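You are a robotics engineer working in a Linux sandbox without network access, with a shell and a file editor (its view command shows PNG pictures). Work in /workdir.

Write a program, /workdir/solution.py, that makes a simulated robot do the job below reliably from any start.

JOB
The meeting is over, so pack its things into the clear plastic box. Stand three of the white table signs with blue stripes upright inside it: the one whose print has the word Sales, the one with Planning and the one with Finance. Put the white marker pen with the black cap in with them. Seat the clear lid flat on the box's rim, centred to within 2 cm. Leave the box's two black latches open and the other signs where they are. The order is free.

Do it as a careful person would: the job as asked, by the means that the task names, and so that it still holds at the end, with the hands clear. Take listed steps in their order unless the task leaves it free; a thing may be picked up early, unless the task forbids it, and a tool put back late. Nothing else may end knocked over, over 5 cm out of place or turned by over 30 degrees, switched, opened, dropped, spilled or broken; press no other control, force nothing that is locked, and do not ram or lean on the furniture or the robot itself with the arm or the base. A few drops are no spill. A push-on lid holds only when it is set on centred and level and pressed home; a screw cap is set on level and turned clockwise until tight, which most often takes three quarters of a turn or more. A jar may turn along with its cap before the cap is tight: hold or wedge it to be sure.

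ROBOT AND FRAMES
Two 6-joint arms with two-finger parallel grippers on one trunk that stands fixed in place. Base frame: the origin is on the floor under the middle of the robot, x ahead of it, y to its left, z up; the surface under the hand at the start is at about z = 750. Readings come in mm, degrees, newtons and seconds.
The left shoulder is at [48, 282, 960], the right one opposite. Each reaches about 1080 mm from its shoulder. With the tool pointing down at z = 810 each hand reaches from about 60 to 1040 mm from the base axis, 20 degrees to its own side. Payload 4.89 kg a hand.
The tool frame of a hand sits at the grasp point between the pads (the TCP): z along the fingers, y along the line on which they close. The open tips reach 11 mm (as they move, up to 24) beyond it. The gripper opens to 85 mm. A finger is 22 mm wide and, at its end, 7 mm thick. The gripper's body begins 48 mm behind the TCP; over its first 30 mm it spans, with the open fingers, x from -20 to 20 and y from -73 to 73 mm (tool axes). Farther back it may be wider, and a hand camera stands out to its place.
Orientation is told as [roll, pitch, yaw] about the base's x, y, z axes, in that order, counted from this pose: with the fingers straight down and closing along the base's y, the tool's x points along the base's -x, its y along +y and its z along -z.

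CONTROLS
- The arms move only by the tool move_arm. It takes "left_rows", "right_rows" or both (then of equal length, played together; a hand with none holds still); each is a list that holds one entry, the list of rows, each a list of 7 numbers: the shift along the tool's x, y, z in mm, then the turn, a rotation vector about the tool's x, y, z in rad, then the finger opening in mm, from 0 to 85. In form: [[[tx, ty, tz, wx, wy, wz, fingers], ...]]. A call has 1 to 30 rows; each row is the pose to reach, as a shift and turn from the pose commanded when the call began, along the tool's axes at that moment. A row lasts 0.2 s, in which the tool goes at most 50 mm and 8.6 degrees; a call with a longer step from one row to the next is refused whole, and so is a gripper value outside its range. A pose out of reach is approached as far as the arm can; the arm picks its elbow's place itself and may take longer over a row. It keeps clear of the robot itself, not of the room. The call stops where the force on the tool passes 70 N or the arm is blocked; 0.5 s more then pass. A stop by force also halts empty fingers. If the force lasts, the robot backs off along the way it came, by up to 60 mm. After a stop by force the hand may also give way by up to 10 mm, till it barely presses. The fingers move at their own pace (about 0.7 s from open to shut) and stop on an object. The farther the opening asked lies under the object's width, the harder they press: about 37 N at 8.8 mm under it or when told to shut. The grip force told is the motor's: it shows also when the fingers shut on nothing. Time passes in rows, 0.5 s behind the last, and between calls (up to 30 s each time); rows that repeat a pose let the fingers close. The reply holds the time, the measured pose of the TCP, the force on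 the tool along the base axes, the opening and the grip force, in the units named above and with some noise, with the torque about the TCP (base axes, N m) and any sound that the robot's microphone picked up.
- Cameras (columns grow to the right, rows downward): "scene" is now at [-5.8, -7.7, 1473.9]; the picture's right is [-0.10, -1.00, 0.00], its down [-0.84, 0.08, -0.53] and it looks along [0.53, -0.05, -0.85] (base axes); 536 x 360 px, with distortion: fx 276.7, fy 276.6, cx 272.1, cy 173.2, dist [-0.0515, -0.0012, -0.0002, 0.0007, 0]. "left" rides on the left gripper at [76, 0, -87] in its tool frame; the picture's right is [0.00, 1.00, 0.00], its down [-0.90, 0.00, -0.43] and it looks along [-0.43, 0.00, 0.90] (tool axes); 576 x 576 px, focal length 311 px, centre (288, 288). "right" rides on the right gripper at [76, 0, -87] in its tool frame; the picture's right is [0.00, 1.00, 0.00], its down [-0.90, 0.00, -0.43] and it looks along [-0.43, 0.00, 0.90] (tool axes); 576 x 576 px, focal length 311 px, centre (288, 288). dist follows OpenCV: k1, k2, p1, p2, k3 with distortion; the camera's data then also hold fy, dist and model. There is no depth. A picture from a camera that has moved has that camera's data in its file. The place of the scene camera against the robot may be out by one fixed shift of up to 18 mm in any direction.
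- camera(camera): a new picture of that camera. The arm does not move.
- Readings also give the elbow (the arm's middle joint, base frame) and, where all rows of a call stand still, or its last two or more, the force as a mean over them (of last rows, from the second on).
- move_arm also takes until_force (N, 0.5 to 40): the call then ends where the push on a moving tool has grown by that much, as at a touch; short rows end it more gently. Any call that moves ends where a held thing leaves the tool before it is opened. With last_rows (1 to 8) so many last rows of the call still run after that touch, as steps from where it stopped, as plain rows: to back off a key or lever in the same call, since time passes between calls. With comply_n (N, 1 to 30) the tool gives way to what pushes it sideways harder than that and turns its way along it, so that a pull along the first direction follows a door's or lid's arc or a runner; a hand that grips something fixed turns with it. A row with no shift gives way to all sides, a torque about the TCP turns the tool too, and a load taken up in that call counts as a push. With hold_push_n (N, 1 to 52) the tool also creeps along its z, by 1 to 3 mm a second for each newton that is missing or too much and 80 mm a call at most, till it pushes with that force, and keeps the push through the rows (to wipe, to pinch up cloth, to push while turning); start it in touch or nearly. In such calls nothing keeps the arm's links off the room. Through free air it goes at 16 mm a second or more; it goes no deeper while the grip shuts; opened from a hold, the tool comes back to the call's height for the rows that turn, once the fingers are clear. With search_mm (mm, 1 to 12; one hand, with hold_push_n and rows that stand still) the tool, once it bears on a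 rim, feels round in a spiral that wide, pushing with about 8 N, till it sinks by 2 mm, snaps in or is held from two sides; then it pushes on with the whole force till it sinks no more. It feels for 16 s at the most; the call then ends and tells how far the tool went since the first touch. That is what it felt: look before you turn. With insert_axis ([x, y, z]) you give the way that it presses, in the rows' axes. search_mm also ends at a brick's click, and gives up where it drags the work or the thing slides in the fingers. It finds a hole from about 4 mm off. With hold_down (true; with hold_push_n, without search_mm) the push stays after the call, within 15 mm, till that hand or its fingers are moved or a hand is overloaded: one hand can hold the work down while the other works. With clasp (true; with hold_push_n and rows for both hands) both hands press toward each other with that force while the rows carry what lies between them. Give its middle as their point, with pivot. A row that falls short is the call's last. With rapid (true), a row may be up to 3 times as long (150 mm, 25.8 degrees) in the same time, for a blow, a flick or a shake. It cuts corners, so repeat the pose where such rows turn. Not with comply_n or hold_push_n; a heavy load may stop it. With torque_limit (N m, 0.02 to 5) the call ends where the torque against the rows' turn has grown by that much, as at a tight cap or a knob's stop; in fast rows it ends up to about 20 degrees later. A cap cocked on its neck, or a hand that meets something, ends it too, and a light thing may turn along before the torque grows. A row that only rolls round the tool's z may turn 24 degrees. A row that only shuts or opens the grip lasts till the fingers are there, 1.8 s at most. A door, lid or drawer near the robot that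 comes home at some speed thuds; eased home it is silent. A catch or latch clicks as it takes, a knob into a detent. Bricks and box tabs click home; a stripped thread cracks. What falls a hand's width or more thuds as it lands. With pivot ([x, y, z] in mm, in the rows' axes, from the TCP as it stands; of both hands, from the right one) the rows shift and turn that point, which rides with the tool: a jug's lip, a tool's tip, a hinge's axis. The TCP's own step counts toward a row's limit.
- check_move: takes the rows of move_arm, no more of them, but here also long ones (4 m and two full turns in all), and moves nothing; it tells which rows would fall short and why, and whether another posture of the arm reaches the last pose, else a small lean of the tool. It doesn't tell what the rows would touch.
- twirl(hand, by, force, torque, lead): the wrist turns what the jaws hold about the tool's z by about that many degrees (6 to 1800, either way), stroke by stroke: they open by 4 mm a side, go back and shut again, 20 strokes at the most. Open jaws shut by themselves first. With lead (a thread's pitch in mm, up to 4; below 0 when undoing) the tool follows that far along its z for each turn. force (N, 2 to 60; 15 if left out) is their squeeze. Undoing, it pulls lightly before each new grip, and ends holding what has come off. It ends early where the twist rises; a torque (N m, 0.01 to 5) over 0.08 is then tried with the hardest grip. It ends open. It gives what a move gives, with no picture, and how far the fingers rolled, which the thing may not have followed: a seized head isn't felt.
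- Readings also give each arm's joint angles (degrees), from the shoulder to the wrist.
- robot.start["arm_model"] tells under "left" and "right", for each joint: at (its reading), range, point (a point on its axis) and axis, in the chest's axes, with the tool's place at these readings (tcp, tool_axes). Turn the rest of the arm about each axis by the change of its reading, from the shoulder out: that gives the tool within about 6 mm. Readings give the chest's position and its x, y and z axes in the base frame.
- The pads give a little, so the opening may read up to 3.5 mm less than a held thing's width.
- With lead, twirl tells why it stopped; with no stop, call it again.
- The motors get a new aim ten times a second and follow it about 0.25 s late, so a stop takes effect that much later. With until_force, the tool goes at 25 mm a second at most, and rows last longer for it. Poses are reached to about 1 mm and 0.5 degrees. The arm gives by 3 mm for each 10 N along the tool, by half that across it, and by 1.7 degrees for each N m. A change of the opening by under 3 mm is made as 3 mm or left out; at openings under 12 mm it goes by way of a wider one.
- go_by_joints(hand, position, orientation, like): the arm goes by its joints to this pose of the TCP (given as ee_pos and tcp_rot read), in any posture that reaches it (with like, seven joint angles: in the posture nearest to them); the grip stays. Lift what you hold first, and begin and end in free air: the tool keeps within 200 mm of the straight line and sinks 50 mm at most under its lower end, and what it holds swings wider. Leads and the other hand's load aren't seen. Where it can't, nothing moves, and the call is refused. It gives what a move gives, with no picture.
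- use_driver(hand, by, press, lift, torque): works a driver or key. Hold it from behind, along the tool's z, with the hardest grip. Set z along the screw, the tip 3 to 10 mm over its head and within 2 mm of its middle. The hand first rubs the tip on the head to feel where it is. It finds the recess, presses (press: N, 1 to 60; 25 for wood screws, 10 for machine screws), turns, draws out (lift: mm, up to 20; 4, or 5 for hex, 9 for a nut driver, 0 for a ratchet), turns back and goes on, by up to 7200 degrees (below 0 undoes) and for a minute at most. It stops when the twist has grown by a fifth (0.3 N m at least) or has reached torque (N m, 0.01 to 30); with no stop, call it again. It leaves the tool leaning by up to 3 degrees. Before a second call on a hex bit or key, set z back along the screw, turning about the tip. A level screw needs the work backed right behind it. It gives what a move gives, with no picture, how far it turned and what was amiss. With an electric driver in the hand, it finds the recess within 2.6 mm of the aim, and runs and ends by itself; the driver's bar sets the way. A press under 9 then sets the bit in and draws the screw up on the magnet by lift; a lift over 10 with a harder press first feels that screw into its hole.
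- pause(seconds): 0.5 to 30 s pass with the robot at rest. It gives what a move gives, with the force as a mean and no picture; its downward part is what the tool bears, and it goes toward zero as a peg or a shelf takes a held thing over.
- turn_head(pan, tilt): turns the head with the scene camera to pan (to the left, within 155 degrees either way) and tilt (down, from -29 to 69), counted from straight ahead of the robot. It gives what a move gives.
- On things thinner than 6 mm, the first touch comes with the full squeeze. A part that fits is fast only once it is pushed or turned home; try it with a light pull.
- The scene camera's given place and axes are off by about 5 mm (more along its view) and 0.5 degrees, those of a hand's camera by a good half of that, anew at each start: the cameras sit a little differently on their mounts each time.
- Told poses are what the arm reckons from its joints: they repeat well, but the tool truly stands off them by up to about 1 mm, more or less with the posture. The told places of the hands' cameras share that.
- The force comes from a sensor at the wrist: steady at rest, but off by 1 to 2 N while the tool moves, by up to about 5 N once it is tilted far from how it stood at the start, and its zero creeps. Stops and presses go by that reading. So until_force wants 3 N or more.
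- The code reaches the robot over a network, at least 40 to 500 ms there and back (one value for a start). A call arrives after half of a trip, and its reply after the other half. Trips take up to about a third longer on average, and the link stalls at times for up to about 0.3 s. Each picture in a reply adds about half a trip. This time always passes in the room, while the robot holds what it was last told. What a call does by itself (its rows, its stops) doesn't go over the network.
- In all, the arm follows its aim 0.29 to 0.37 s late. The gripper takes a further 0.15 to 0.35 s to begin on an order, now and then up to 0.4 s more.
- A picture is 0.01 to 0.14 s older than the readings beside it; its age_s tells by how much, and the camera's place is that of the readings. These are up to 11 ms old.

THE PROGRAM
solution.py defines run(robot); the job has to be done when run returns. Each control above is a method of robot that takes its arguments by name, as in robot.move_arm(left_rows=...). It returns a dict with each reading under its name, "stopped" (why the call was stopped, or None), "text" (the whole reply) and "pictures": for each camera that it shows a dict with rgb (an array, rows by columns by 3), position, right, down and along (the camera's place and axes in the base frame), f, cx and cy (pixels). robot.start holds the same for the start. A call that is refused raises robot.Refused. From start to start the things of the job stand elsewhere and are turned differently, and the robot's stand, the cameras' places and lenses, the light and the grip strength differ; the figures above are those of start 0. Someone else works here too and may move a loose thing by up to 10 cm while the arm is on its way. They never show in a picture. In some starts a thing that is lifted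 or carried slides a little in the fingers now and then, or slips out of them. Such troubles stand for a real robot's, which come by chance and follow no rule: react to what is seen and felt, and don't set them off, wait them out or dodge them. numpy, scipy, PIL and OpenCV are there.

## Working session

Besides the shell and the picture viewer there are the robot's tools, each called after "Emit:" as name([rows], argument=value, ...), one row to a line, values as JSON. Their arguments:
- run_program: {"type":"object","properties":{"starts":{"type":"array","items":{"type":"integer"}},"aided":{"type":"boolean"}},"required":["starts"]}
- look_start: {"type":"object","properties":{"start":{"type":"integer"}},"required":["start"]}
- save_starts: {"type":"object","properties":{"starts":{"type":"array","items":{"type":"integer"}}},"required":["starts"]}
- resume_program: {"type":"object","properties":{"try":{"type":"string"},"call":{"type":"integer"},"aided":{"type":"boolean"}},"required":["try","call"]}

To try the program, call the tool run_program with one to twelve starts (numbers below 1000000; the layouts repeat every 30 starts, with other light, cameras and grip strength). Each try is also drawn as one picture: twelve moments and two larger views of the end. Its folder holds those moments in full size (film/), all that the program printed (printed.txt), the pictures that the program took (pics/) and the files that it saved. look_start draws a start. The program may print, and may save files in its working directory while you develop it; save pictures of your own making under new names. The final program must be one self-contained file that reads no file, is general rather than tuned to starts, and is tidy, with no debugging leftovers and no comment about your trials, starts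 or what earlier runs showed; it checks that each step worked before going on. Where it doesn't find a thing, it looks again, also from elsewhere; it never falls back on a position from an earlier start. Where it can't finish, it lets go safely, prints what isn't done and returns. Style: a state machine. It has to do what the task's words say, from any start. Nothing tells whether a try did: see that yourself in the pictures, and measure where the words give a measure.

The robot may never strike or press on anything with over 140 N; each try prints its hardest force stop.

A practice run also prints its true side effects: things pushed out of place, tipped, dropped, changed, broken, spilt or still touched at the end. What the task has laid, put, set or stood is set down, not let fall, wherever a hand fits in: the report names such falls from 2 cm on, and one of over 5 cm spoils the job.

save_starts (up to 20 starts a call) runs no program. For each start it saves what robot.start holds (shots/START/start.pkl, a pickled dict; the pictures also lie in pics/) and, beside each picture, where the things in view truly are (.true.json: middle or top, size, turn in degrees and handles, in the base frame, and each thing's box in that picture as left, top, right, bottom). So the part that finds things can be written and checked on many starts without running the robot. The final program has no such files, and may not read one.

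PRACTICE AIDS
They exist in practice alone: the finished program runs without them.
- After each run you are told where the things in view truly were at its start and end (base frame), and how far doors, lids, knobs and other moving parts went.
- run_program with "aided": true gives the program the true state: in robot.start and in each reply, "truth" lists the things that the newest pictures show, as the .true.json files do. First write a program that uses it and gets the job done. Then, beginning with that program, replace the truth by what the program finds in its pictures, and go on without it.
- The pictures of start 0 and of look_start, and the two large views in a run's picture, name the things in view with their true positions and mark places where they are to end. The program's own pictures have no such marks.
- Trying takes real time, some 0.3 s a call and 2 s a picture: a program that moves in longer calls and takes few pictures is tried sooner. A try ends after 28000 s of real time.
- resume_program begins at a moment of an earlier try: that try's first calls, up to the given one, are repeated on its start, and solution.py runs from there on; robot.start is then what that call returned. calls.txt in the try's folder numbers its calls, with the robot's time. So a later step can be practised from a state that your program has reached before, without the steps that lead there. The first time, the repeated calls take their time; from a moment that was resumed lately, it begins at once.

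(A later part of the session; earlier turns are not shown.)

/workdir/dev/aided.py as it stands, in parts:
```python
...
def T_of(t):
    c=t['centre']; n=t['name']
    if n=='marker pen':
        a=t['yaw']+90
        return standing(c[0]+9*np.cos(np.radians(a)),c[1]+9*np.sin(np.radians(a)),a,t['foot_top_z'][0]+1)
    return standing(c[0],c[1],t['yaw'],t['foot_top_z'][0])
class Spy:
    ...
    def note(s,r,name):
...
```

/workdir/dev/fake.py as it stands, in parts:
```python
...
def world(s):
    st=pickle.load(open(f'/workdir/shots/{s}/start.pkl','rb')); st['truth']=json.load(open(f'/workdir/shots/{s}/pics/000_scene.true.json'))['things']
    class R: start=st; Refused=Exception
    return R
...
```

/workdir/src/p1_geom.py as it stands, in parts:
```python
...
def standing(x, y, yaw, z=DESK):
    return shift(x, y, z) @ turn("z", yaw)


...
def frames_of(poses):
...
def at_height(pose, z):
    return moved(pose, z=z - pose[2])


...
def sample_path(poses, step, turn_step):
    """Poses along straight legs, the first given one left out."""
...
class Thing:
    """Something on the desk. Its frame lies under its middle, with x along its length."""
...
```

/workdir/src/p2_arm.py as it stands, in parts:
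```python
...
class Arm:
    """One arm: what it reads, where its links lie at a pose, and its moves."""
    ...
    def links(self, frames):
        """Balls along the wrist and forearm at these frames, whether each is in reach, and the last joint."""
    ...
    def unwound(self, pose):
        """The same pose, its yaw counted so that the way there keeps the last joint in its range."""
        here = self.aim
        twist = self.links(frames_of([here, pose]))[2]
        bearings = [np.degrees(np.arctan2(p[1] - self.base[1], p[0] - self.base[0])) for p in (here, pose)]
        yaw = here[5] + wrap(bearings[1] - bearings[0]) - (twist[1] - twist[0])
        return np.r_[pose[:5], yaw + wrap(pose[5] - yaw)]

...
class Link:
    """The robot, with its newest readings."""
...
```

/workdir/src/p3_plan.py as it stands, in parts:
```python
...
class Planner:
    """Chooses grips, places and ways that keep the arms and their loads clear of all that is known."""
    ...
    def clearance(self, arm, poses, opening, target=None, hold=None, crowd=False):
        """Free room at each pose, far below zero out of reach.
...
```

```bash
cd /workdir && cat dev/aided.py; cat dev/fake.py; cat dev/vis0.py
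```

```text
import time
def T_of(t):
    c=t['centre']; n=t['name']
    if n=='marker pen':
        a=t['yaw']+90
        return standing(c[0]+9*np.cos(np.radians(a)),c[1]+9*np.sin(np.radians(a)),a,t['foot_top_z'][0]+1)
    return standing(c[0],c[1],t['yaw'],t['foot_top_z'][0])
class Spy:
    def __init__(s,robot):
        s.r=robot; s.start=robot.start; s.Refused=robot.Refused; s.n=0; s.prev={}; s.note(robot.start,'start')
    def note(s,r,name):
        if 'truth' not in r: return
        s.truth=r['truth']
        signs=[t for t in r['truth'] if t['name']=='table sign'][:3]
        cur={('sign%d'%i):t for i,t in enumerate(signs)}
        for t in r['truth']:
            if t['name'] in('marker pen','clear box lid'): cur[t['name'].split()[-1]]=t
            if t['name']=='storage box': cur['box']=dict(centre=t['top'],yaw=t['yaw'],tilt=0,name='box',foot_top_z=[750,890])
        s.cur=cur
        ch=[]
        for k,t in cur.items():
            v=(tuple(int(x) for x in t['centre']),int(t['yaw']),t['tilt'])
            if s.prev.get(k)!=v: ch.append(f'{k}={v}')
            s.prev[k]=v
        if name!='camera' or ch:
            f=lambda h:'%s %s w%.1f F%s'%(np.round(r[h+'_ee_pos']).astype(int).tolist(),np.round(r[h+'_tcp_rot']).astype(int).tolist(),r[h+'_gripper_width'],r[h+'_ft_force'])
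            print('   #%d t%.0f'%(s.n,r.get('time_s',0)),name,f(name) if name in('left','right') else '',' '.join(ch),(r['stopped'] or '')[:90], r.get('sound',''))
    def __getattr__(s,name):
        def f(**kw):
            r=getattr(s.r,name)(**kw); s.n+=1
            extra=[k for k in r if k not in s.start and 'joints allow' not in k]
            if extra: print('      EXTRA',{k:r[k] for k in extra})
            s.note(r,'left' if 'left_rows' in kw else 'right' if 'right_rows' in kw else name); return r
        return f
def run(robot):
    spy=Spy(robot); link=Link(spy); arms=[Arm(link,'left'),Arm(link,'right')]
    pc=spy.cur['pen']['centre']; dx,dy=pc[0]-558,pc[1]-530
    obj={k:Thing('sign' if 'sign' in k else k,T_of(t),k) for k,t in spy.cur.items()}
    things=list(obj.values())+[Thing('screen',standing(889+dx,75+dy,90)),Thing('shelf',standing(905+dx,-435+dy,0)),Thing('sign',standing(700+dx,700+dy,-76))]
    P=Planner(arms,things)
    def sync():
        for k,t in spy.cur.items():
            if not any(a.load is obj[k] for a in arms): obj[k].frame=T_of(t)
    def go(arm,goal):
        goal=arm.unwound(goal)
        way=P.route(arm,goal)
        if way is None: raise Setback('no route')
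        arm.follow(way)
    def park(arm): go(arm,np.array([400,arm.side*560,1150,0,0,0.]))
    box=obj['box']
    def bf():
        f=box.frame@shift(z=BOX_FLOOR)
        return f if f[1,0]-.3*f[0,0]>0 else f@turn('z',180)
    free=[-1,0,1]
    try:
      for name in ['pen','sign2','sign0','sign1','lid']:
        th=obj[name]
        for attempt in range(3):
            sync(); t0=time.process_time()
            def goals():
                if name=='pen': return [(0,bf()@shift(108,0,0)@turn('z',90))]
                if name=='lid': return [(0,box.frame@shift(z=LID_SEAT))]
                return [(0 if name!='sign2' else 3*(1+k),bf()@shift(-40,k*SIGN_SPACING,0)) for k in free]
            plan=P.transfer(th,goals())
            print(name,'plan %.1fs'%(time.process_time()-t0),plan and (plan.arm.name,plan.grasp.round(),len(plan.exit)))
            if plan is None: break
            arm=plan.arm
            park(P.partner(arm))
            arm.preshape(plan.opening); go(arm,plan.hover); link.call('camera',camera=arm.name)
            old=th.frame; sync()
            if apart(old,th.frame)>4: print('MOVED at hover'); continue
            arm.feel(plan.grasp,5); link.call('camera',camera=arm.name)
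            sync()
            if apart(old,th.frame)>6: print('MOVED at grasp'); arm.follow([plan.hover]); continue
            arm.grip(0); arm.load=th
            try:
                arm.follow(plan.exit,20,4); link.call('camera',camera=arm.name)
                sync()
                gs=goals(); gs=[min(gs,key=lambda g:apart(g[1],plan.goal))]
                for c,goal,pose in P.settings(arm,th,plan.hold,gs):
                    way=P.carry_way(arm,th,plan.hold,arm.aim,goal,pose)
                    if way: break
                else: print('NO WAY'); return
                arm.follow(way,24,5); link.call('camera',camera=arm.name); link.call('camera',camera='scene')
                t=spy.cur[name]; print('   in-hand error',(inverse(arm.frame@plan.hold)@T_of(t))[:3,3].round(),t['tilt'])
                pose=arm.unwound(pose); top=arm.aim
                arm.feel(moved(pose,z=-6),4 if name!='lid' else 6)
                print('   set down at',(arm.pose-pose).round(1))
            except Setback as e:
                print('SETBACK',e); link.call('pause',seconds=1); link.call('camera',camera='scene'); link.call('camera',camera=arm.name); arm.load=None; arm.follow([moved(arm.aim,z=60)]); sync()
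                if spy.cur[name]['tilt']>20 and name!='pen': break
                continue
            arm.grip(50. if name=='lid' else 30.); arm.load=None
            arm.follow([top],25); sync()
            if 'sign' in name: free.remove(round((inverse(bf())@goal)[1,3]/SIGN_SPACING))
            break
      for a in arms: park(a)
    except Setback as e: print('GAVE UP',e)
    link.call('camera',camera='scene')
    B=inverse(bf())
    print('END',{k:((B@T_of(t))[:3,3].round().tolist(),t['tilt']) for k,t in spy.cur.items() if k!='box'})
import sys,pickle,json,time,numpy as np
sys.path.insert(0,'/workdir'); import solution as S
from solution import *
def world(s):
    st=pickle.load(open(f'/workdir/shots/{s}/start.pkl','rb')); st['truth']=json.load(open(f'/workdir/shots/{s}/pics/000_scene.true.json'))['things']
    class R: start=st; Refused=Exception
    return R
for s in map(int,sys.argv[1:]):
    spy=Spy.__new__(Spy); r=world(s); spy.r=r; spy.start=r.start; spy.Refused=Exception; spy.n=0; spy.prev={}
    import io,contextlib
    with contextlib.redirect_stdout(io.StringIO()): spy.note(r.start,'start')
    link=Link(spy); arms=[Arm(link,'left'),Arm(link,'right')]
    pc=spy.cur['pen']['centre']; dx,dy=pc[0]-558,pc[1]-530
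    obj={k:Thing('sign' if 'sign' in k else k,T_of(t),k) for k,t in spy.cur.items()}
    things=list(obj.values())+[Thing('screen',standing(889+dx,75+dy,90)),Thing('shelf',standing(905+dx,-435+dy,0)),Thing('sign',standing(700+dx,700+dy,-76))]
    P=Planner(arms,things); box=obj['box']
    f=box.frame@shift(z=BOX_FLOOR); bf=f if f[1,0]-.3*f[0,0]>0 else f@turn('z',180)
    free=[-1,0,1]; out=[]
    for name in ['pen','sign2','sign0','sign1','lid']:
        if name=='pen': g=[(0,bf@shift(108,0,0)@turn('z',90))]
        elif name=='lid': g=[(0,box.frame@shift(z=LID_SEAT))]
        else: g=[(0 if name!='sign2' else 3*(1+k),bf@shift(-40,k*SIGN_SPACING,0)) for k in free]
        t0=time.time(); plan=P.transfer(obj[name],g)
        if plan is None: out.append(f'{name}:NONE({time.time()-t0:.1f})'); continue
        loc=inverse(obj[name].frame)@frames_of(plan.grasp)
        out.append(f'{name}:{plan.arm.name[0]} s{loc[0,3]:.0f} r{plan.grasp[3]:.0f} p{plan.grasp[4]:.0f} e{len(plan.exit)} c{P.clearance(plan.arm,plan.grasp,plan.opening,obj[name])[0]:.0f} ({time.time()-t0:.1f})')
        obj[name].frame=plan.goal
        if 'sign' in name: free.remove(round((inverse(bf)@plan.goal)[1,3]/SIGN_SPACING))
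    print(s,' | '.join(out))
import numpy as np, cv2, json
def load(path):
    d=json.load(open(path[:-4]+'.json')); d={k:(np.array(v,float) if isinstance(v,list) else v) for k,v in d.items()}
    d['rgb']=cv2.imread(path)[:,:,::-1].copy(); return d
def project(c,P):
    q=(P-c['position'])@np.array([c['right'],c['down'],c['along']]).T
    z=np.maximum(q[...,2],1e-3); x=q[...,0]/z; y=q[...,1]/z
    if 'dist' in c:
        k1,k2,p1,p2,k3=c['dist']; r2=x*x+y*y; k=1+k1*r2+k2*r2*r2+k3*r2**3
        x,y=x*k+2*p1*x*y+p2*(r2+2*x*x), y*k+p1*(r2+2*y*y)+2*p2*x*y
    return np.stack([c['f']*x+c['cx'],c.get('fy',c['f'])*y+c['cy']],-1)
def rect(c,o,ex,ey,xr,yr,s,img=None,off=-0.5):
    X,Y=np.meshgrid(np.arange(xr[0],xr[1],1/s),np.arange(yr[0],yr[1],1/s))
    P=np.array(o)+X[...,None]*ex+Y[...,None]*ey
    uv=(project(c,P)+off).astype(np.float32)
    return cv2.remap(c['rgb'] if img is None else img,uv[...,0],uv[...,1],cv2.INTER_CUBIC)
def grid(im,xr,yr,s,step=20):
    im=np.ascontiguousarray(im)
    for x in range(int(np.ceil(xr[0]/step))*step,int(xr[1]),step):
        u=int((x-xr[0])*s); cv2.line(im,(u,0),(u,8),(255,255,0),1); cv2.putText(im,str(x),(u-10,20),0,.35,(255,255,0),1)
    for y in range(int(np.ceil(yr[0]/step))*step,int(yr[1]),step):
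        v=int((y-yr[0])*s); cv2.line(im,(0,v),(8,v),(255,255,0),1); cv2.putText(im,str(y),(10,v+4),0,.35,(255,255,0),1)
    return im
def save(n,im): cv2.imwrite(n,np.ascontiguousarray(im[:,:,::-1]))
def dirs(a): a=np.radians(a); return np.array([np.cos(a),np.sin(a),0]),np.array([-np.sin(a),np.cos(a),0])
def ray(c,u,v):
    d=c['right']*(u+.5-c['cx'])/c['f']+c['down']*(v+.5-c['cy'])/c['f']+c['along']; return c['position'],d/np.linalg.norm(d)
def tri(rs):
    A=sum(np.eye(3)-np.outer(d,d) for o,d in rs); b=sum((np.eye(3)-np.outer(d,d))@o for o,d in rs); return np.linalg.solve(A,b)
```

Emit:
run_program(starts=[0,1,3,4], aided=true)

```text
start 0: the program ran to its end; ended at 85 s after 31 calls; force stops 0; side effects: none; picture: runs/009_start0/film.png
truly, at the start (base frame, mm): table sign middle [823.0, -175.0, 804.0], turned 85.0 degrees; storage box top [665.0, 264.0, 754.0], turned -93.0 degrees; table sign middle [562.0, -517.0, 804.0], turned 40.0 degrees; table sign middle [386.0, 32.0, 804.0], turned 167.0 degrees; marker pen middle [558.0, 530.0, 759.0], turned -90.0 degrees; clear box lid middle [530.0, -210.0, 758.0], turned 8.0 degrees; rim of the clear storage box top [665.0, 264.0, 881.0], turned -93.0 degrees; clear storage box middle [665.0, 264.0, 822.0], turned -93.0 degrees; right latch of the clear box middle [653.0, 56.0, 860.0], turned to 158.0 degrees (shut 0.0, open 158.0); left latch of the clear box middle [677.0, 472.0, 860.0], turned to 158.0 degrees (shut 0.0, open 158.0)
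truly, at the end (base frame, mm): table sign middle [823.0, -175.0, 804.0], turned 85.0 degrees; storage box top [665.0, 264.0, 754.0], turned -93.0 degrees; table sign middle [562.0, -517.0, 804.0], turned 40.0 degrees; table sign middle [727.0, 220.0, 808.0], turned -93.0 degrees; marker pen middle [662.0, 374.0, 763.0], turned 87.0 degrees; clear box lid middle [530.0, -210.0, 758.0], turned 8.0 degrees; rim of the clear storage box top [665.0, 264.0, 881.0], turned -93.0 degrees; clear storage box middle [665.0, 264.0, 822.0], turned -93.0 degrees; right latch of the clear box middle [653.0, 56.0, 860.0], turned to 158.0 degrees (shut 0.0, open 158.0); black marker pen cap middle [716.0, 371.0, 764.0], turned 87.0 degrees; left latch of the clear box middle [677.0, 472.0, 860.0], turned to 158.0 degrees (shut 0.0, open 158.0); right cable flap middle [908.0, -2.0, 752.0], turned to -0.0 degrees (shut 0.0, open 100.0)
truly, parts that move: right latch of the clear box turns from 0 (shut) to 158 (open) degrees: 158 at the start, 158 to 158 on the way, 158 at the end; left latch of the clear box turns from 0 (shut) to 158 (open) degrees: 158 at the start, 158 to 158 on the way, 158 at the end; right cable flap turns from 0 (shut) to 100 (open) degrees: -0 at the start, -0 to -0 on the way, -0 at the end
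s far along as the tool got"}
   #13 t35 left [670, 370, 782] [10, 0, -3] w18.7 F[0.6, 0.2, 1.2] pen=((662, 373, 763), 87, 90) stopped in row 13 (left hand): the force on the tool changed by as much as was asked; the  
   set down at [ 0.   0.9 -0.   0.  -0.1 -0. ]
      EXTRA {'left_mean force': [0.49, 0.39, 0.51], 'right_mean force': [-0.09, 0.53, 0.59]}
   #14 t37 left [670, 370, 782] [10, 0, -3] w30.5 F[0.3, 0.5, 0.5] pen=((662, 374, 763), 87, 90)  
   #15 t40 left [671, 368, 946] [10, 0, -3] w30.5 F[0.4, -0.2, 0.0]   
sign2 plan 3.1s ('left', array([386.,  32., 852.,   0.,  -0., -13.]), 2)
      EXTRA {'left_mean force': [0.0, 0.25, 0.14], 'right_mean force': [-0.22, 0.51, 0.54]}
   #16 t44 right [400, -560, 1150] [0, 0, 0] w85.2 F[-0.5, 0.6, 0.5]   
   #17 t48 left [386, 31, 945] [0, 0, -13] w34.3 F[0.0, 0.3, -0.5]   
      EXTRA {'taken': ''}
   #19 t54 left [387, 31, 852] [0, 0, -13] w34.3 F[0.5, -0.5, -0.4]   
      EXTRA {'taken': ''}
      EXTRA {'left_mean force': [0.34, -0.42, -0.06], 'right_mean force': [-0.22, 0.38, 0.55]}
   #21 t56 left [387, 31, 852] [0, 0, -13] w4.1 F[0.7, -0.7, 0.0]   
   #22 t60 left [386, 31, 1020] [0, 0, -13] w4.1 F[-0.2, -1.2, -1.9] sign2=((386, 32, 972), 167, 0)  
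      EXTRA {'taken': ''}
   #24 t67 left [728, 221, 1020] [0, 0, 87] w4.1 F[0.2, -0.2, -1.7] sign2=((727, 220, 971), -93, 0)  
      EXTRA {'taken': ''}
      EXTRA {'taken': ''}
   in-hand error [ 1. -0. -1.] 0
   #27 t75 left [727, 221, 901] [0, 0, 87] w4.1 F[0.1, 0.1, -1.0] sign2=((727, 220, 852), -93, 0)  
      EXTRA {'stopped in row 13 (left hand)': "the force on the tool changed by as much as was asked; the commanded pose now lies on the row's line, as far along as the tool got"}
   #28 t78 left [728, 220, 857] [0, 0, 87] w4.1 F[0.0, -0.5, -1.1] sign2=((727, 220, 808), -93, 0) stopped in row 13 (left hand): the force on the tool changed by as much as was asked; the  
   set down at [ 0.7 -0.3  0.7  0.   0.   0. ]
      EXTRA {'left_mean force': [-0.03, -0.25, -0.16], 'right_mean force': [-0.51, 0.14, 0.76]}
   #29 t80 left [726, 220, 857] [0, 0, 87] w30.0 F[0.0, -0.3, 0.0]   
   #30 t83 left [726, 221, 1020] [0, 0, 87] w30.0 F[-0.5, -0.6, -0.6]   
sign0 plan 0.8s ('right', array([ 821., -175.,  852.,  -10.,   -0.,   85.]), 4)
GAVE UP no route
      EXTRA {'taken': ''}
END {'sign0': ([-430.0, -181.0, -4.0], 0), 'sign1': ([-785.0, 62.0, -4.0], 0), 'sign2': ([-41.0, -64.0, 0.0], 0), 'pen': ([110.0, 18.0, 0.0], 90), 'lid': ([-480.0, 110.0, -4.0], 0)}

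start 1: the program ran to its end; ended at 5 s after 2 calls; force stops 0; side effects: none; picture: runs/009_start1/film.png
truly, at the start (base frame, mm): table sign middle [799.0, -302.0, 804.0], turned -78.0 degrees; storage box top [607.0, 217.0, 754.0], turned 78.0 degrees; table sign middle [446.0, -672.0, 804.0], turned 142.0 degrees; table sign middle [303.0, 143.0, 804.0], turned 118.0 degrees; marker pen middle [508.0, 480.0, 759.0], turned -90.0 degrees; clear box lid middle [522.0, -382.0, 758.0], turned 8.0 degrees; rim of the clear storage box top [607.0, 217.0, 881.0], turned 78.0 degrees; clear storage box middle [607.0, 217.0, 822.0], turned 78.0 degrees; left latch of the clear box middle [565.0, 13.0, 860.0], turned to 158.0 degrees (shut 0.0, open 158.0); right latch of the clear box middle [649.0, 421.0, 860.0], turned to 158.0 degrees (shut 0.0, open 158.0); power bank middle [846.0, -441.0, 917.0], turned -133.0 degrees; earbud case lid middle [795.0, -512.0, 937.0], turned to -0.0 degrees (shut 0.0, open 100.0); black marker pen cap middle [561.0, 480.0, 760.0], turned -90.0 degrees; earbud case middle [795.0, -512.0, 916.0], turned -70.0 degrees
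truly, at the end (base frame, mm): table sign middle [799.0, -302.0, 804.0], turned -78.0 degrees; storage box top [607.0, 217.0, 754.0], turned 78.0 degrees; table sign middle [446.0, -672.0, 804.0], turned 142.0 degrees; table sign middle [303.0, 143.0, 804.0], turned 118.0 degrees; marker pen middle [508.0, 480.0, 759.0], turned -90.0 degrees; clear box lid middle [522.0, -382.0, 758.0], turned 8.0 degrees; rim of the clear storage box top [607.0, 217.0, 881.0], turned 78.0 degrees; clear storage box middle [607.0, 217.0, 822.0], turned 78.0 degrees; left latch of the clear box middle [565.0, 13.0, 860.0], turned to 158.0 degrees (shut 0.0, open 158.0); right latch of the clear box middle [649.0, 421.0, 860.0], turned to 158.0 degrees (shut 0.0, open 158.0); black marker pen cap middle [561.0, 480.0, 760.0], turned -90.0 degrees
truly, parts that move: left latch of the clear box turns from 0 (shut) to 158 (open) degrees: 158 at the start, 158 to 158 on the way, 158 at the end; right latch of the clear box turns from 0 (shut) to 158 (open) degrees: 158 at the start, 158 to 158 on the way, 158 at the end; earbud case lid turns from 0 (shut) to 100 (open) degrees: -0 at the start, -0 to -0 on the way, -0 at the end
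   #0 t0 start  sign0=((799, -302, 804), -78, 0) sign1=((446, -672, 804), 142, 0) sign2=((303, 143, 804), 118, 0) box=((607, 217, 754), 78, 0) pen=((508, 480, 759), -90, 90) lid=((522, -382, 758), 8, 0)  
pen plan 0.8s ('left', array([ 494.,  480.,  777.,    0.,   15., -180.]), 4)
   #1 t4 right [400, -560, 1150] [0, 0, 0] w85.3 F[0.2, -0.2, -0.3]   
GAVE UP no route
      EXTRA {'taken': ''}
END {'sign0': ([-468.0, -296.0, -4.0], 0), 'sign1': ([-903.0, -27.0, -4.0], 0), 'sign2': ([-136.0, 282.0, -4.0], 0), 'pen': ([239.0, 143.0, -4.0], 90), 'lid': ([-604.0, -41.0, -4.0], 0)}

start 3: the program ran to its end; ended at 116 s after 42 calls; force stops 0; side effects: none; picture: runs/009_start3/film.png
truly, at the start (base frame, mm): table sign middle [734.0, -251.0, 804.0], turned -78.0 degrees; storage box top [594.0, 249.0, 754.0], turned -87.0 degrees; table sign middle [441.0, -571.0, 804.0], turned -26.0 degrees; table sign middle [307.0, 420.0, 804.0], turned -94.0 degrees; marker pen middle [458.0, 530.0, 759.0], turned -90.0 degrees; clear box lid middle [413.0, -182.0, 758.0], turned 8.0 degrees; rim of the clear storage box top [594.0, 249.0, 881.0], turned -87.0 degrees; clear storage box middle [594.0, 249.0, 822.0], turned -87.0 degrees; left latch of the clear box middle [583.0, 457.0, 860.0], turned to 158.0 degrees (shut 0.0, open 158.0); right latch of the clear box middle [605.0, 41.0, 860.0], turned to 158.0 degrees (shut 0.0, open 158.0); black marker pen cap middle [511.0, 530.0, 760.0], turned -90.0 degrees
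truly, at the end (base frame, mm): table sign middle [734.0, -251.0, 804.0], turned -78.0 degrees; storage box top [594.0, 249.0, 754.0], turned -87.0 degrees; table sign middle [441.0, -571.0, 804.0], turned -26.0 degrees; table sign middle [661.0, 213.0, 808.0], turned -87.0 degrees; marker pen middle [598.0, 359.0, 764.0], turned 93.0 degrees; clear box lid middle [413.0, -182.0, 758.0], turned 8.0 degrees; rim of the clear storage box top [594.0, 249.0, 881.0], turned -87.0 degrees; clear storage box middle [594.0, 249.0, 822.0], turned -87.0 degrees; right latch of the clear box middle [605.0, 41.0, 860.0], turned to 158.0 degrees (shut 0.0, open 158.0); black marker pen cap middle [651.0, 361.0, 763.0], turned 93.0 degrees; left latch of the clear box middle [583.0, 457.0, 860.0], turned to 158.0 degrees (shut 0.0, open 158.0); right cable flap middle [808.0, -2.0, 752.0], turned to -0.0 degrees (shut 0.0, open 100.0); earbud case lid middle [745.0, -462.0, 937.0], turned to -0.0 degrees (shut 0.0, open 100.0); earbud case middle [745.0, -462.0, 916.0], turned -70.0 degrees
truly, parts that move: left latch of the clear box turns from 0 (shut) to 158 (open) degrees: 158 at the start, 158 to 158 on the way, 158 at the end; right latch of the clear box turns from 0 (shut) to 158 (open) degrees: 158 at the start, 158 to 158 on the way, 158 at the end; earbud case lid turns from 0 (shut) to 100 (open) degrees: -0 at the start, -0 to -0 on the way, -0 at the end; right cable flap turns from 0 (shut) to 100 (open) degrees: -0 at the start, -0 to -0 on the way, -0 at the end
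ft [589, 352, 781] [18, 0, 3] w18.8 F[-0.9, 1.0, 1.3] pen=((598, 357, 767), 93, 90) stopped in row 13 (left hand): the force on the tool changed by as much as was asked; the  
   set down at [ 0.4  0.1  2.4  0.  -0.  -0.1]
      EXTRA {'left_mean force': [-0.36, 1.89, 0.96], 'right_mean force': [-0.4, 0.89, -0.24]}
   #25 t65 left [589, 352, 782] [18, 0, 3] w30.5 F[-0.4, 2.0, 1.1] pen=((598, 359, 764), 93, 90)  
   #26 t68 left [588, 352, 942] [18, 0, 3] w30.0 F[-0.4, 1.2, -2.0]   
sign2 plan 2.3s ('left', array([307., 420., 852.,   0.,  -0.,  86.]), 2)
      EXTRA {'left_mean force': [-0.31, 1.21, -1.55], 'right_mean force': [-0.38, 0.87, -0.22]}
   #27 t72 right [400, -559, 1150] [0, 0, 0] w85.2 F[-0.2, 0.8, -0.3]   
   #28 t76 left [306, 419, 945] [0, 0, 86] w34.0 F[-0.4, 0.5, -0.5]   
      EXTRA {'taken': ''}
   #30 t83 left [306, 419, 852] [0, 0, 86] w34.0 F[-0.4, -0.1, -0.1]   
      EXTRA {'taken': ''}
      EXTRA {'left_mean force': [-0.47, -0.14, 0.09], 'right_mean force': [0.22, 1.12, -0.14]}
   #32 t86 left [306, 419, 852] [0, 0, 86] w4.0 F[-0.7, -0.1, 0.3]   
   #33 t90 left [306, 418, 1020] [0, 0, 86] w4.0 F[-0.5, 0.3, -2.0] sign2=((306, 419, 971), -94, 0)  
      EXTRA {'taken': ''}
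   #35 t96 left [659, 211, 1020] [0, 0, 93] w4.0 F[-0.7, 0.2, -1.6] sign2=((659, 213, 972), -87, 0)  
      EXTRA {'taken': ''}
      EXTRA {'taken': ''}
   in-hand error [-2. -1.  0.] 0
   #38 t105 left [660, 212, 901] [0, 0, 93] w4.0 F[-0.6, 0.0, -0.8] sign2=((660, 213, 850), -87, 0)  
      EXTRA {'stopped in row 13 (left hand)': "the force on the tool changed by as much as was asked; the commanded pose now lies on the row's line, as far along as the tool got"}
   #39 t109 left [660, 212, 859] [0, 0, 93] w4.0 F[-0.8, 0.0, -0.6] sign2=((660, 213, 808), -87, 0) stopped in row 13 (left hand): the force on the tool changed by as much as was asked; the  
   set down at [ 0.2 -0.   2.7 -0.1  0.2 -0.1]
      EXTRA {'left_mean force': [-0.56, 0.16, -0.04], 'right_mean force': [0.21, 1.05, 0.06]}
   #40 t111 left [660, 212, 859] [0, 0, 93] w30.0 F[-0.6, 0.2, 0.2] sign2=((661, 213, 808), -87, 0)  
   #41 t114 left [660, 211, 1020] [0, 0, 93] w30.0 F[-0.8, 0.5, -1.0]   
sign0 plan 0.9s ('right', array([ 725., -222.,  852.,   18.,   -0.,  282.]), 4)
GAVE UP no route
      EXTRA {'taken': ''}
END {'sign0': ([-507.0, -114.0, -4.0], 0), 'sign1': ([-811.0, 196.0, -4.0], 0), 'sign2': ([-39.0, -65.0, 0.0], 0), 'pen': ([110.0, -1.0, 0.0], 90), 'lid': ([-421.0, 203.0, -4.0], 0)}

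start 4: the program ran to its end; ended at 78 s after 31 calls; force stops 0; side effects: none; picture: runs/009_start4/film.png
truly, at the start (base frame, mm): table sign middle [689.0, -299.0, 804.0], turned -97.0 degrees; storage box top [537.0, 161.0, 754.0], turned 109.0 degrees; table sign middle [482.0, -612.0, 804.0], turned -136.0 degrees; table sign middle [261.0, 202.0, 804.0], turned 77.0 degrees; marker pen middle [458.0, 430.0, 759.0], turned -90.0 degrees; clear box lid middle [402.0, -275.0, 758.0], turned 8.0 degrees; rim of the clear storage box top [537.0, 161.0, 881.0], turned 109.0 degrees; left latch of the clear box middle [604.0, -36.0, 860.0], turned to 158.0 degrees (shut 0.0, open 158.0); right latch of the clear box middle [470.0, 358.0, 860.0], turned to 158.0 degrees (shut 0.0, open 158.0); clear storage box middle [537.0, 161.0, 822.0], turned 109.0 degrees
truly, at the end (base frame, mm): table sign middle [689.0, -299.0, 804.0], turned -97.0 degrees; storage box top [537.0, 161.0, 754.0], turned 109.0 degrees; table sign middle [482.0, -612.0, 804.0], turned -136.0 degrees; table sign middle [611.0, 144.0, 808.0], turned 109.0 degrees; marker pen middle [494.0, 260.0, 763.0], turned 109.0 degrees; clear box lid middle [402.0, -275.0, 758.0], turned 8.0 degrees; rim of the clear storage box top [537.0, 161.0, 881.0], turned 109.0 degrees; clear storage box middle [537.0, 161.0, 822.0], turned 109.0 degrees; left latch of the clear box middle [604.0, -36.0, 860.0], turned to 158.0 degrees (shut 0.0, open 158.0); black marker pen cap middle [544.0, 277.0, 764.0], turned 109.0 degrees; right latch of the clear box middle [470.0, 358.0, 860.0], turned to 158.0 degrees (shut 0.0, open 158.0); earbud case lid middle [746.0, -561.0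, 937.0], turned to -0.0 degrees (shut 0.0, open 100.0); right cable flap middle [808.0, -101.0, 752.0], turned to -0.0 degrees (shut 0.0, open 100.0); earbud case middle [746.0, -561.0, 916.0], turned -70.0 degrees
truly, parts that move: left latch of the clear box turns from 0 (shut) to 158 (open) degrees: 158 at the start, 158 to 158 on the way, 158 at the end; right latch of the clear box turns from 0 (shut) to 158 (open) degrees: 158 at the start, 158 to 158 on the way, 158 at the end; earbud case lid turns from 0 (shut) to 100 (open) degrees: -0 at the start, -0 to -0 on the way, -0 at the end; right cable flap turns from 0 (shut) to 100 (open) degrees: -0 at the start, -0 to -0 on the way, -0 at the end
 got"}
   #13 t35 left [504, 256, 786] [17, 0, 19] w18.7 F[-1.0, -2.0, 1.0] pen=((494, 260, 764), 110, 90) stopped in row 13 (left hand): the force on the tool changed by as much as was asked; the  
   set down at [ 0.5 -0.2  0.7  0.   0.   0.1]
      EXTRA {'left_mean force': [-1.34, -1.74, 0.45], 'right_mean force': [-0.39, 0.01, -0.26]}
   #14 t37 left [504, 256, 786] [17, 0, 19] w30.4 F[-1.5, -1.4, 0.4] pen=((494, 260, 763), 109, 90)  
   #15 t40 left [503, 257, 950] [17, 0, 19] w30.4 F[-1.6, -1.5, -0.2]   
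sign2 plan 0.8s ('left', array([261., 202., 852.,   0.,  -0.,  77.]), 2)
      EXTRA {'left_mean force': [-1.27, -1.33, -0.04], 'right_mean force': [-0.41, 0.05, -0.26]}
   #16 t41 right [400, -560, 1150] [0, 0, 0] w85.0 F[-0.2, -0.4, -0.1]   
   #17 t44 left [260, 202, 945] [0, 0, 77] w34.3 F[-0.2, -0.5, 0.2]   
      EXTRA {'taken': ''}
   #19 t50 left [261, 202, 852] [0, 0, 77] w34.3 F[-0.5, 0.3, 0.2]   
      EXTRA {'taken': ''}
      EXTRA {'left_mean force': [-0.61, 0.12, 0.32], 'right_mean force': [-0.35, 0.06, 0.19]}
   #21 t53 left [261, 202, 852] [0, 0, 77] w3.9 F[-0.8, 0.4, -0.1]   
   #22 t56 left [260, 202, 1020] [0, 0, 77] w3.9 F[0.0, -0.4, -1.6] sign2=((260, 202, 972), 77, 0)  
      EXTRA {'taken': ''}
   #24 t61 left [610, 144, 1020] [0, 0, 109] w3.9 F[-0.7, 0.1, -1.1] sign2=((610, 144, 972), 109, 0)  
      EXTRA {'taken': ''}
      EXTRA {'taken': ''}
   in-hand error [-0. -0. -0.] 0
   #27 t68 left [610, 144, 901] [0, 0, 109] w3.9 F[-0.3, 0.1, -1.8] sign2=((610, 144, 853), 109, 0)  
      EXTRA {'stopped in row 13 (left hand)': "the force on the tool changed by as much as was asked; the commanded pose now lies on the row's line, as far along as the tool got"}
   #28 t72 left [610, 144, 856] [0, 0, 109] w3.9 F[-0.1, -0.5, 0.4] sign2=((611, 144, 808), 109, 0) stopped in row 13 (left hand): the force on the tool changed by as much as was asked; the  
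   set down at [-0.1  0.2 -0.1  0.  -0.1 -0.2]
      EXTRA {'left_mean force': [-0.13, -0.4, 0.04], 'right_mean force': [-0.09, -0.13, -0.01]}
   #29 t74 left [610, 144, 856] [0, 0, 109] w30.0 F[-0.5, -0.4, 0.0]   
   #30 t76 left [610, 145, 1020] [0, 0, 109] w30.0 F[-0.2, -0.2, -0.4]   
sign0 plan 0.6s ('right', array([ 689., -299.,  852.,    0.,   -0.,  263.]), 2)
GAVE UP no route
      EXTRA {'taken': ''}
END {'sign0': ([-484.0, 6.0, -4.0], 0), 'sign1': ([-713.0, 304.0, -4.0], 0), 'sign2': ([-40.0, -64.0, 0.0], 0), 'pen': ([108.0, 17.0, -2.0], 90), 'lid': ([-368.0, 270.0, -4.0], 0)}
```

```bash
cd /workdir && cat > /tmp/d1.py <<'E'
import sys; sys.argv=['x']
exec(open('/workdir/dev/fake.py').read())
s=1
spy=Spy.__new__(Spy); r=world(s); spy.r=r; spy.start=r.start; spy.Refused=Exception; spy.n=0; spy.prev={}
spy.note(r.start,'start')
link=Link(spy); arms=[Arm(link,'left'),Arm(link,'right')]
pc=spy.cur['pen']['centre']; dx,dy=pc[0]-558,pc[1]-530
obj={k:Thing('sign' if 'sign' in k else k,T_of(t),k) for k,t in spy.cur.items()}
things=list(obj.values())+[Thing('screen',standing(889+dx,75+dy,90)),Thing('shelf',standing(905+dx,-435+dy,0)),Thing('sign',standing(700+dx,700+dy,-76))]
P=Planner(arms,things)
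L=arms[0]
for p in ([400,560,1150,0,0,0.],[500,250,1150,0,0,0],[494,480,887,0,15,-180],[494,480,887,0,15,180]):
    p=np.array(p,float); u=L.unwound(p)
    print(p,u,L.links(frames_of([p]))[1:],P.clearance(L,p,34),P.clearance(L,p,34,crowd=True))
print(r.start['left_joint angles'],r.start['arm_model']['left']['range'])
E
python3 /tmp/d1.py; grep -v EXTRA runs/009_start3/printed.txt | head -40
```

```text
   #0 t0 start  sign0=((799, -302, 804), -78, 0) sign1=((446, -672, 804), 142, 0) sign2=((303, 143, 804), 118, 0) box=((607, 217, 754), 78, 0) pen=((508, 480, 759), -90, 90) lid=((522, -382, 758), 8, 0)  
[ 400.  560. 1150.    0.    0.    0.] [ 400.  560. 1150.    0.    0.    0.] (array([ True]), array([-43.72963163])) [92.54364399] [92.54364399]
[ 500.  250. 1150.    0.    0.    0.] [5.00000000e+02 2.50000000e+02 1.15000000e+03 0.00000000e+00
 0.00000000e+00 1.77635684e-15] (array([ True]), array([4.61884914])) [55.73488485] [55.73488485]
[ 494.  480.  887.    0.   15. -180.] [ 494.  480.  887.    0.   15. -180.] (array([ True]), array([150.82398974])) [22.56518685] [22.56518685]
[494. 480. 887.   0.  15. 180.] [ 494.  480.  887.    0.   15. -180.] (array([ True]), array([150.82398974])) [22.56518685] [22.56518685]
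[9.4, -0.2, 0.0, 95.6, 95.4, 90.0, 9.4] [[-170.0, 170.0], [-95.0, 112.0], [0.0, 0.0], [2.0, 164.0], [-66.0, 273.0], [-170.0, 170.0], [-175.0, 175.0]]
   #0 t0 start  sign0=((734, -251, 804), -78, 0) sign1=((441, -571, 804), -26, 0) sign2=((307, 420, 804), -94, 0) box=((594, 249, 754), -87, 0) pen=((458, 530, 759), -90, 90) lid=((413, -182, 758), 8, 0)  
pen plan 0.3s ('left', array([467., 530., 775.,   0.,  -0.,   0.]), 2)
   #1 t4 right [400, -560, 1150] [0, 0, 0] w85.2 F[-0.7, 1.1, -0.4]   
   #2 t8 left [467, 530, 885] [0, 0, 0] w34.0 F[-0.1, 0.0, 0.4]   
   #4 t15 left [467, 530, 775] [0, 0, 0] w34.0 F[-0.2, 0.1, -0.1]   
   #6 t18 left [467, 530, 775] [0, 0, 0] w18.5 F[0.1, 0.6, 0.3]   
   #7 t21 left [467, 530, 920] [0, 0, 0] w0.0 F[-0.2, 0.6, -0.5] pen=((446, 628, 760), 91, 90) stopped in row 9 (left hand): the held thing left the tool; the commanded pose is now the  
SETBACK the left arm stopped on its way: stopped in row 9 (left hand): the held thing left the tool; the commanded pose is now the measured one
   #8 t23 pause  pen=((444, 683, 760), 92, 90)  
   #11 t26 left [467, 530, 981] [0, 0, 0] w0.0 F[-0.5, 0.5, -1.3]   
pen plan 1.0s ('left', array([435., 683., 774.,   0.,  -0.,   2.]), 2)
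   #12 t29 right [400, -559, 1150] [0, 0, 0] w85.2 F[-0.5, 1.1, -0.6]   
   #13 t32 left [435, 682, 884] [0, 0, 2] w34.0 F[-0.5, 0.3, -0.9]   
   #15 t39 left [435, 683, 774] [0, 0, 2] w34.0 F[-0.4, 0.5, 0.3]   
   #17 t42 left [435, 683, 774] [0, 0, 2] w18.8 F[-0.2, 0.1, -0.4]   
   #18 t46 left [434, 682, 943] [0, 0, 2] w18.8 F[-0.1, 0.0, -1.3] pen=((444, 683, 928), 92, 90)  
   #20 t51 left [588, 352, 942] [18, 0, 3] w18.8 F[-0.2, 1.3, -1.2] pen=((597, 357, 928), 93, 90)  
   in-hand error [0. 3. 1.] 90
   #23 t60 left [589, 352, 824] [18, 0, 3] w18.8 F[-0.1, 1.3, -0.7] pen=((598, 357, 810), 93, 90)  
   #24 t63 left [589, 352, 781] [18, 0, 3] w18.8 F[-0.9, 1.0, 1.3] pen=((598, 357, 767), 93, 90) stopped in row 13 (left hand): the force on the tool changed by as much as was asked; the  
   set down at [ 0.4  0.1  2.4  0.  -0.  -0.1]
   #25 t65 left [589, 352, 782] [18, 0, 3] w30.5 F[-0.4, 2.0, 1.1] pen=((598, 359, 764), 93, 90)  
   #26 t68 left [588, 352, 942] [18, 0, 3] w30.0 F[-0.4, 1.2, -2.0]   
sign2 plan 2.3s ('left', array([307., 420., 852.,   0.,  -0.,  86.]), 2)
   #27 t72 right [400, -559, 1150] [0, 0, 0] w85.2 F[-0.2, 0.8, -0.3]   
   #28 t76 left [306, 419, 945] [0, 0, 86] w34.0 F[-0.4, 0.5, -0.5]   
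   #30 t83 left [306, 419, 852] [0, 0, 86] w34.0 F[-0.4, -0.1, -0.1]   
   #32 t86 left [306, 419, 852] [0, 0, 86] w4.0 F[-0.7, -0.1, 0.3]   
   #33 t90 left [306, 418, 1020] [0, 0, 86] w4.0 F[-0.5, 0.3, -2.0] sign2=((306, 419, 971), -94, 0)  
   #35 t96 left [659, 211, 1020] [0, 0, 93] w4.0 F[-0.7, 0.2, -1.6] sign2=((659, 213, 972), -87, 0)  
   in-hand error [-2. -1.  0.] 0
   #38 t105 left [660, 212, 901] [0, 0, 93] w4.0 F[-0.6, 0.0, -0.8] sign2=((660, 213, 850), -87, 0)  
   #39 t109 left [660, 212, 859] [0, 0, 93] w4.0 F[-0.8, 0.0, -0.6] sign2=((660, 213, 808), -87, 0) stopped in row 13 (left hand): the force on the tool changed by as much as was asked; the  
   set down at [ 0.2 -0.   2.7 -0.1  0.2 -0.1]
   #40 t111 left [660, 212, 859] [0, 0, 93] w30.0 F[-0.6, 0.2, 0.2] sign2=((661, 213, 808), -87, 0)  
   #41 t114 left [660, 211, 1020] [0, 0, 93] w30.0 F[-0.8, 0.5, -1.0]   
sign0 plan 0.9s ('right', array([ 725., -222.,  852.,   18.,   -0.,  282.]), 4)
GAVE UP no route
END {'sign0': ([-507.0, -114.0, -4.0], 0), 'sign1': ([-811.0, 196.0, -4.0], 0), 'sign2': ([-39.0, -65.0, 0.0], 0), 'pen': ([110.0, -1.0, 0.0], 90), 'lid': ([-421.0, 203.0, -4.0], 0)}
```

```bash
cd /workdir && cat >> /tmp/d1.py <<'E'
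link.last['right_ee_pos']=[400,-560,1150]; link.last['right_tcp_rot']=[0,0,0]
goal=np.array([494,480,887,0,15,-180.])
print(L.aim)
for way in ([goal],[at_height(goal,L.aim[2]),goal]):
    poses=sample_path([L.aim,*way],30,10)
    c=P.clearance(L,poses,34,crowd=True); 
    print(np.c_[poses,c,L.links(frames_of(poses))[2]].round())
E
python3 /tmp/d1.py | tail -55
```

```text
   2.300e+01  1.510e+02]]
[[ 5.190e+02  2.230e+02  1.106e+03  0.000e+00  1.000e+00 -9.000e+00
   7.600e+01 -2.000e+00]
 [ 5.180e+02  2.370e+02  1.106e+03  0.000e+00  2.000e+00 -1.900e+01
   4.800e+01 -1.300e+01]
 [ 5.160e+02  2.510e+02  1.106e+03  0.000e+00  2.000e+00 -2.800e+01
   5.400e+01 -2.400e+01]
 [ 5.150e+02  2.650e+02  1.106e+03  0.000e+00  3.000e+00 -3.800e+01
   6.000e+01 -3.400e+01]
 [ 5.140e+02  2.800e+02  1.106e+03  0.000e+00  4.000e+00 -4.700e+01
   6.500e+01 -4.500e+01]
 [ 5.120e+02  2.940e+02  1.106e+03  0.000e+00  5.000e+00 -5.700e+01
   7.100e+01 -5.600e+01]
 [ 5.110e+02  3.080e+02  1.106e+03  0.000e+00  6.000e+00 -6.600e+01
   4.700e+01 -6.600e+01]
 [ 5.090e+02  3.230e+02  1.106e+03  0.000e+00  6.000e+00 -7.600e+01
   5.200e+01 -7.700e+01]
 [ 5.080e+02  3.370e+02  1.106e+03  0.000e+00  7.000e+00 -8.500e+01
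   5.700e+01 -8.800e+01]
 [ 5.070e+02  3.510e+02  1.106e+03  0.000e+00  8.000e+00 -9.500e+01
   4.600e+01 -9.900e+01]
 [ 5.050e+02  3.660e+02  1.106e+03  0.000e+00  9.000e+00 -1.040e+02
   5.000e+01 -1.100e+02]
 [ 5.040e+02  3.800e+02  1.106e+03  0.000e+00  9.000e+00 -1.140e+02
   5.500e+01 -1.220e+02]
 [ 5.020e+02  3.940e+02  1.106e+03  0.000e+00  1.000e+01 -1.230e+02
   4.900e+01 -1.340e+02]
 [ 5.010e+02  4.080e+02  1.106e+03  0.000e+00  1.100e+01 -1.330e+02
   4.400e+01 -1.460e+02]
 [ 5.000e+02  4.230e+02  1.106e+03  0.000e+00  1.200e+01 -1.420e+02
   4.900e+01 -1.580e+02]
 [ 4.980e+02  4.370e+02  1.106e+03  0.000e+00  1.300e+01 -1.520e+02
  -1.000e+03 -1.710e+02]
 [ 4.970e+02  4.510e+02  1.106e+03  0.000e+00  1.300e+01 -1.610e+02
  -1.000e+03  1.770e+02]
 [ 4.950e+02  4.660e+02  1.106e+03  0.000e+00  1.400e+01 -1.710e+02
   6.200e+01  1.640e+02]
 [ 4.940e+02  4.800e+02  1.106e+03  0.000e+00  1.500e+01 -1.800e+02
   5.900e+01  1.510e+02]
 [ 4.940e+02  4.800e+02  1.079e+03  0.000e+00  1.500e+01 -1.800e+02
   7.400e+01  1.510e+02]
 [ 4.940e+02  4.800e+02  1.051e+03  0.000e+00  1.500e+01 -1.800e+02
   5.600e+01  1.510e+02]
 [ 4.940e+02  4.800e+02  1.024e+03  0.000e+00  1.500e+01 -1.800e+02
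   4.600e+01  1.510e+02]
 [ 4.940e+02  4.800e+02  9.970e+02  0.000e+00  1.500e+01 -1.800e+02
   8.100e+01  1.510e+02]
 [ 4.940e+02  4.800e+02  9.690e+02  0.000e+00  1.500e+01 -1.800e+02
   6.600e+01  1.510e+02]
 [ 4.940e+02  4.800e+02  9.420e+02  0.000e+00  1.500e+01 -1.800e+02
   4.300e+01  1.510e+02]
 [ 4.940e+02  4.800e+02  9.140e+02  0.000e+00  1.500e+01 -1.800e+02
   2.900e+01  1.510e+02]
 [ 4.940e+02  4.800e+02  8.870e+02  0.000e+00  1.500e+01 -1.800e+02
   2.300e+01  1.510e+02]]
```

```bash
cd /workdir && sed -i 's/wrap(bearings\[1\] - bearings\[0\]) - (twist\[1\] - twist\[0\])/wrap(bearings[1] - bearings[0]) + twist[1] - twist[0]/' src/p2_arm.py && python3 - <<'E'
s=open('dev/aided.py').read()
s=s.replace("import time\n","import time,builtins\ndef print(*a):\n    with open('log.txt','a') as f: builtins.print(*a,file=f)\n",1)
s=s.replace("""            extra=[k for k in r if k not in s.start and 'joints allow' not in k]""","""            extra=[k for k in r if k not in s.start and 'joints allow' not in k and 'mean force' not in k and k!='taken' and 'stopped in' not in k]""")
s=s.replace("    print('END',","    builtins.print('END',")
open('dev/aided.py','w').write(s)
E
cat src/p1_geom.py src/p2_arm.py src/p3_plan.py dev/aided.py > solution.py
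```

```text
(no output)
```

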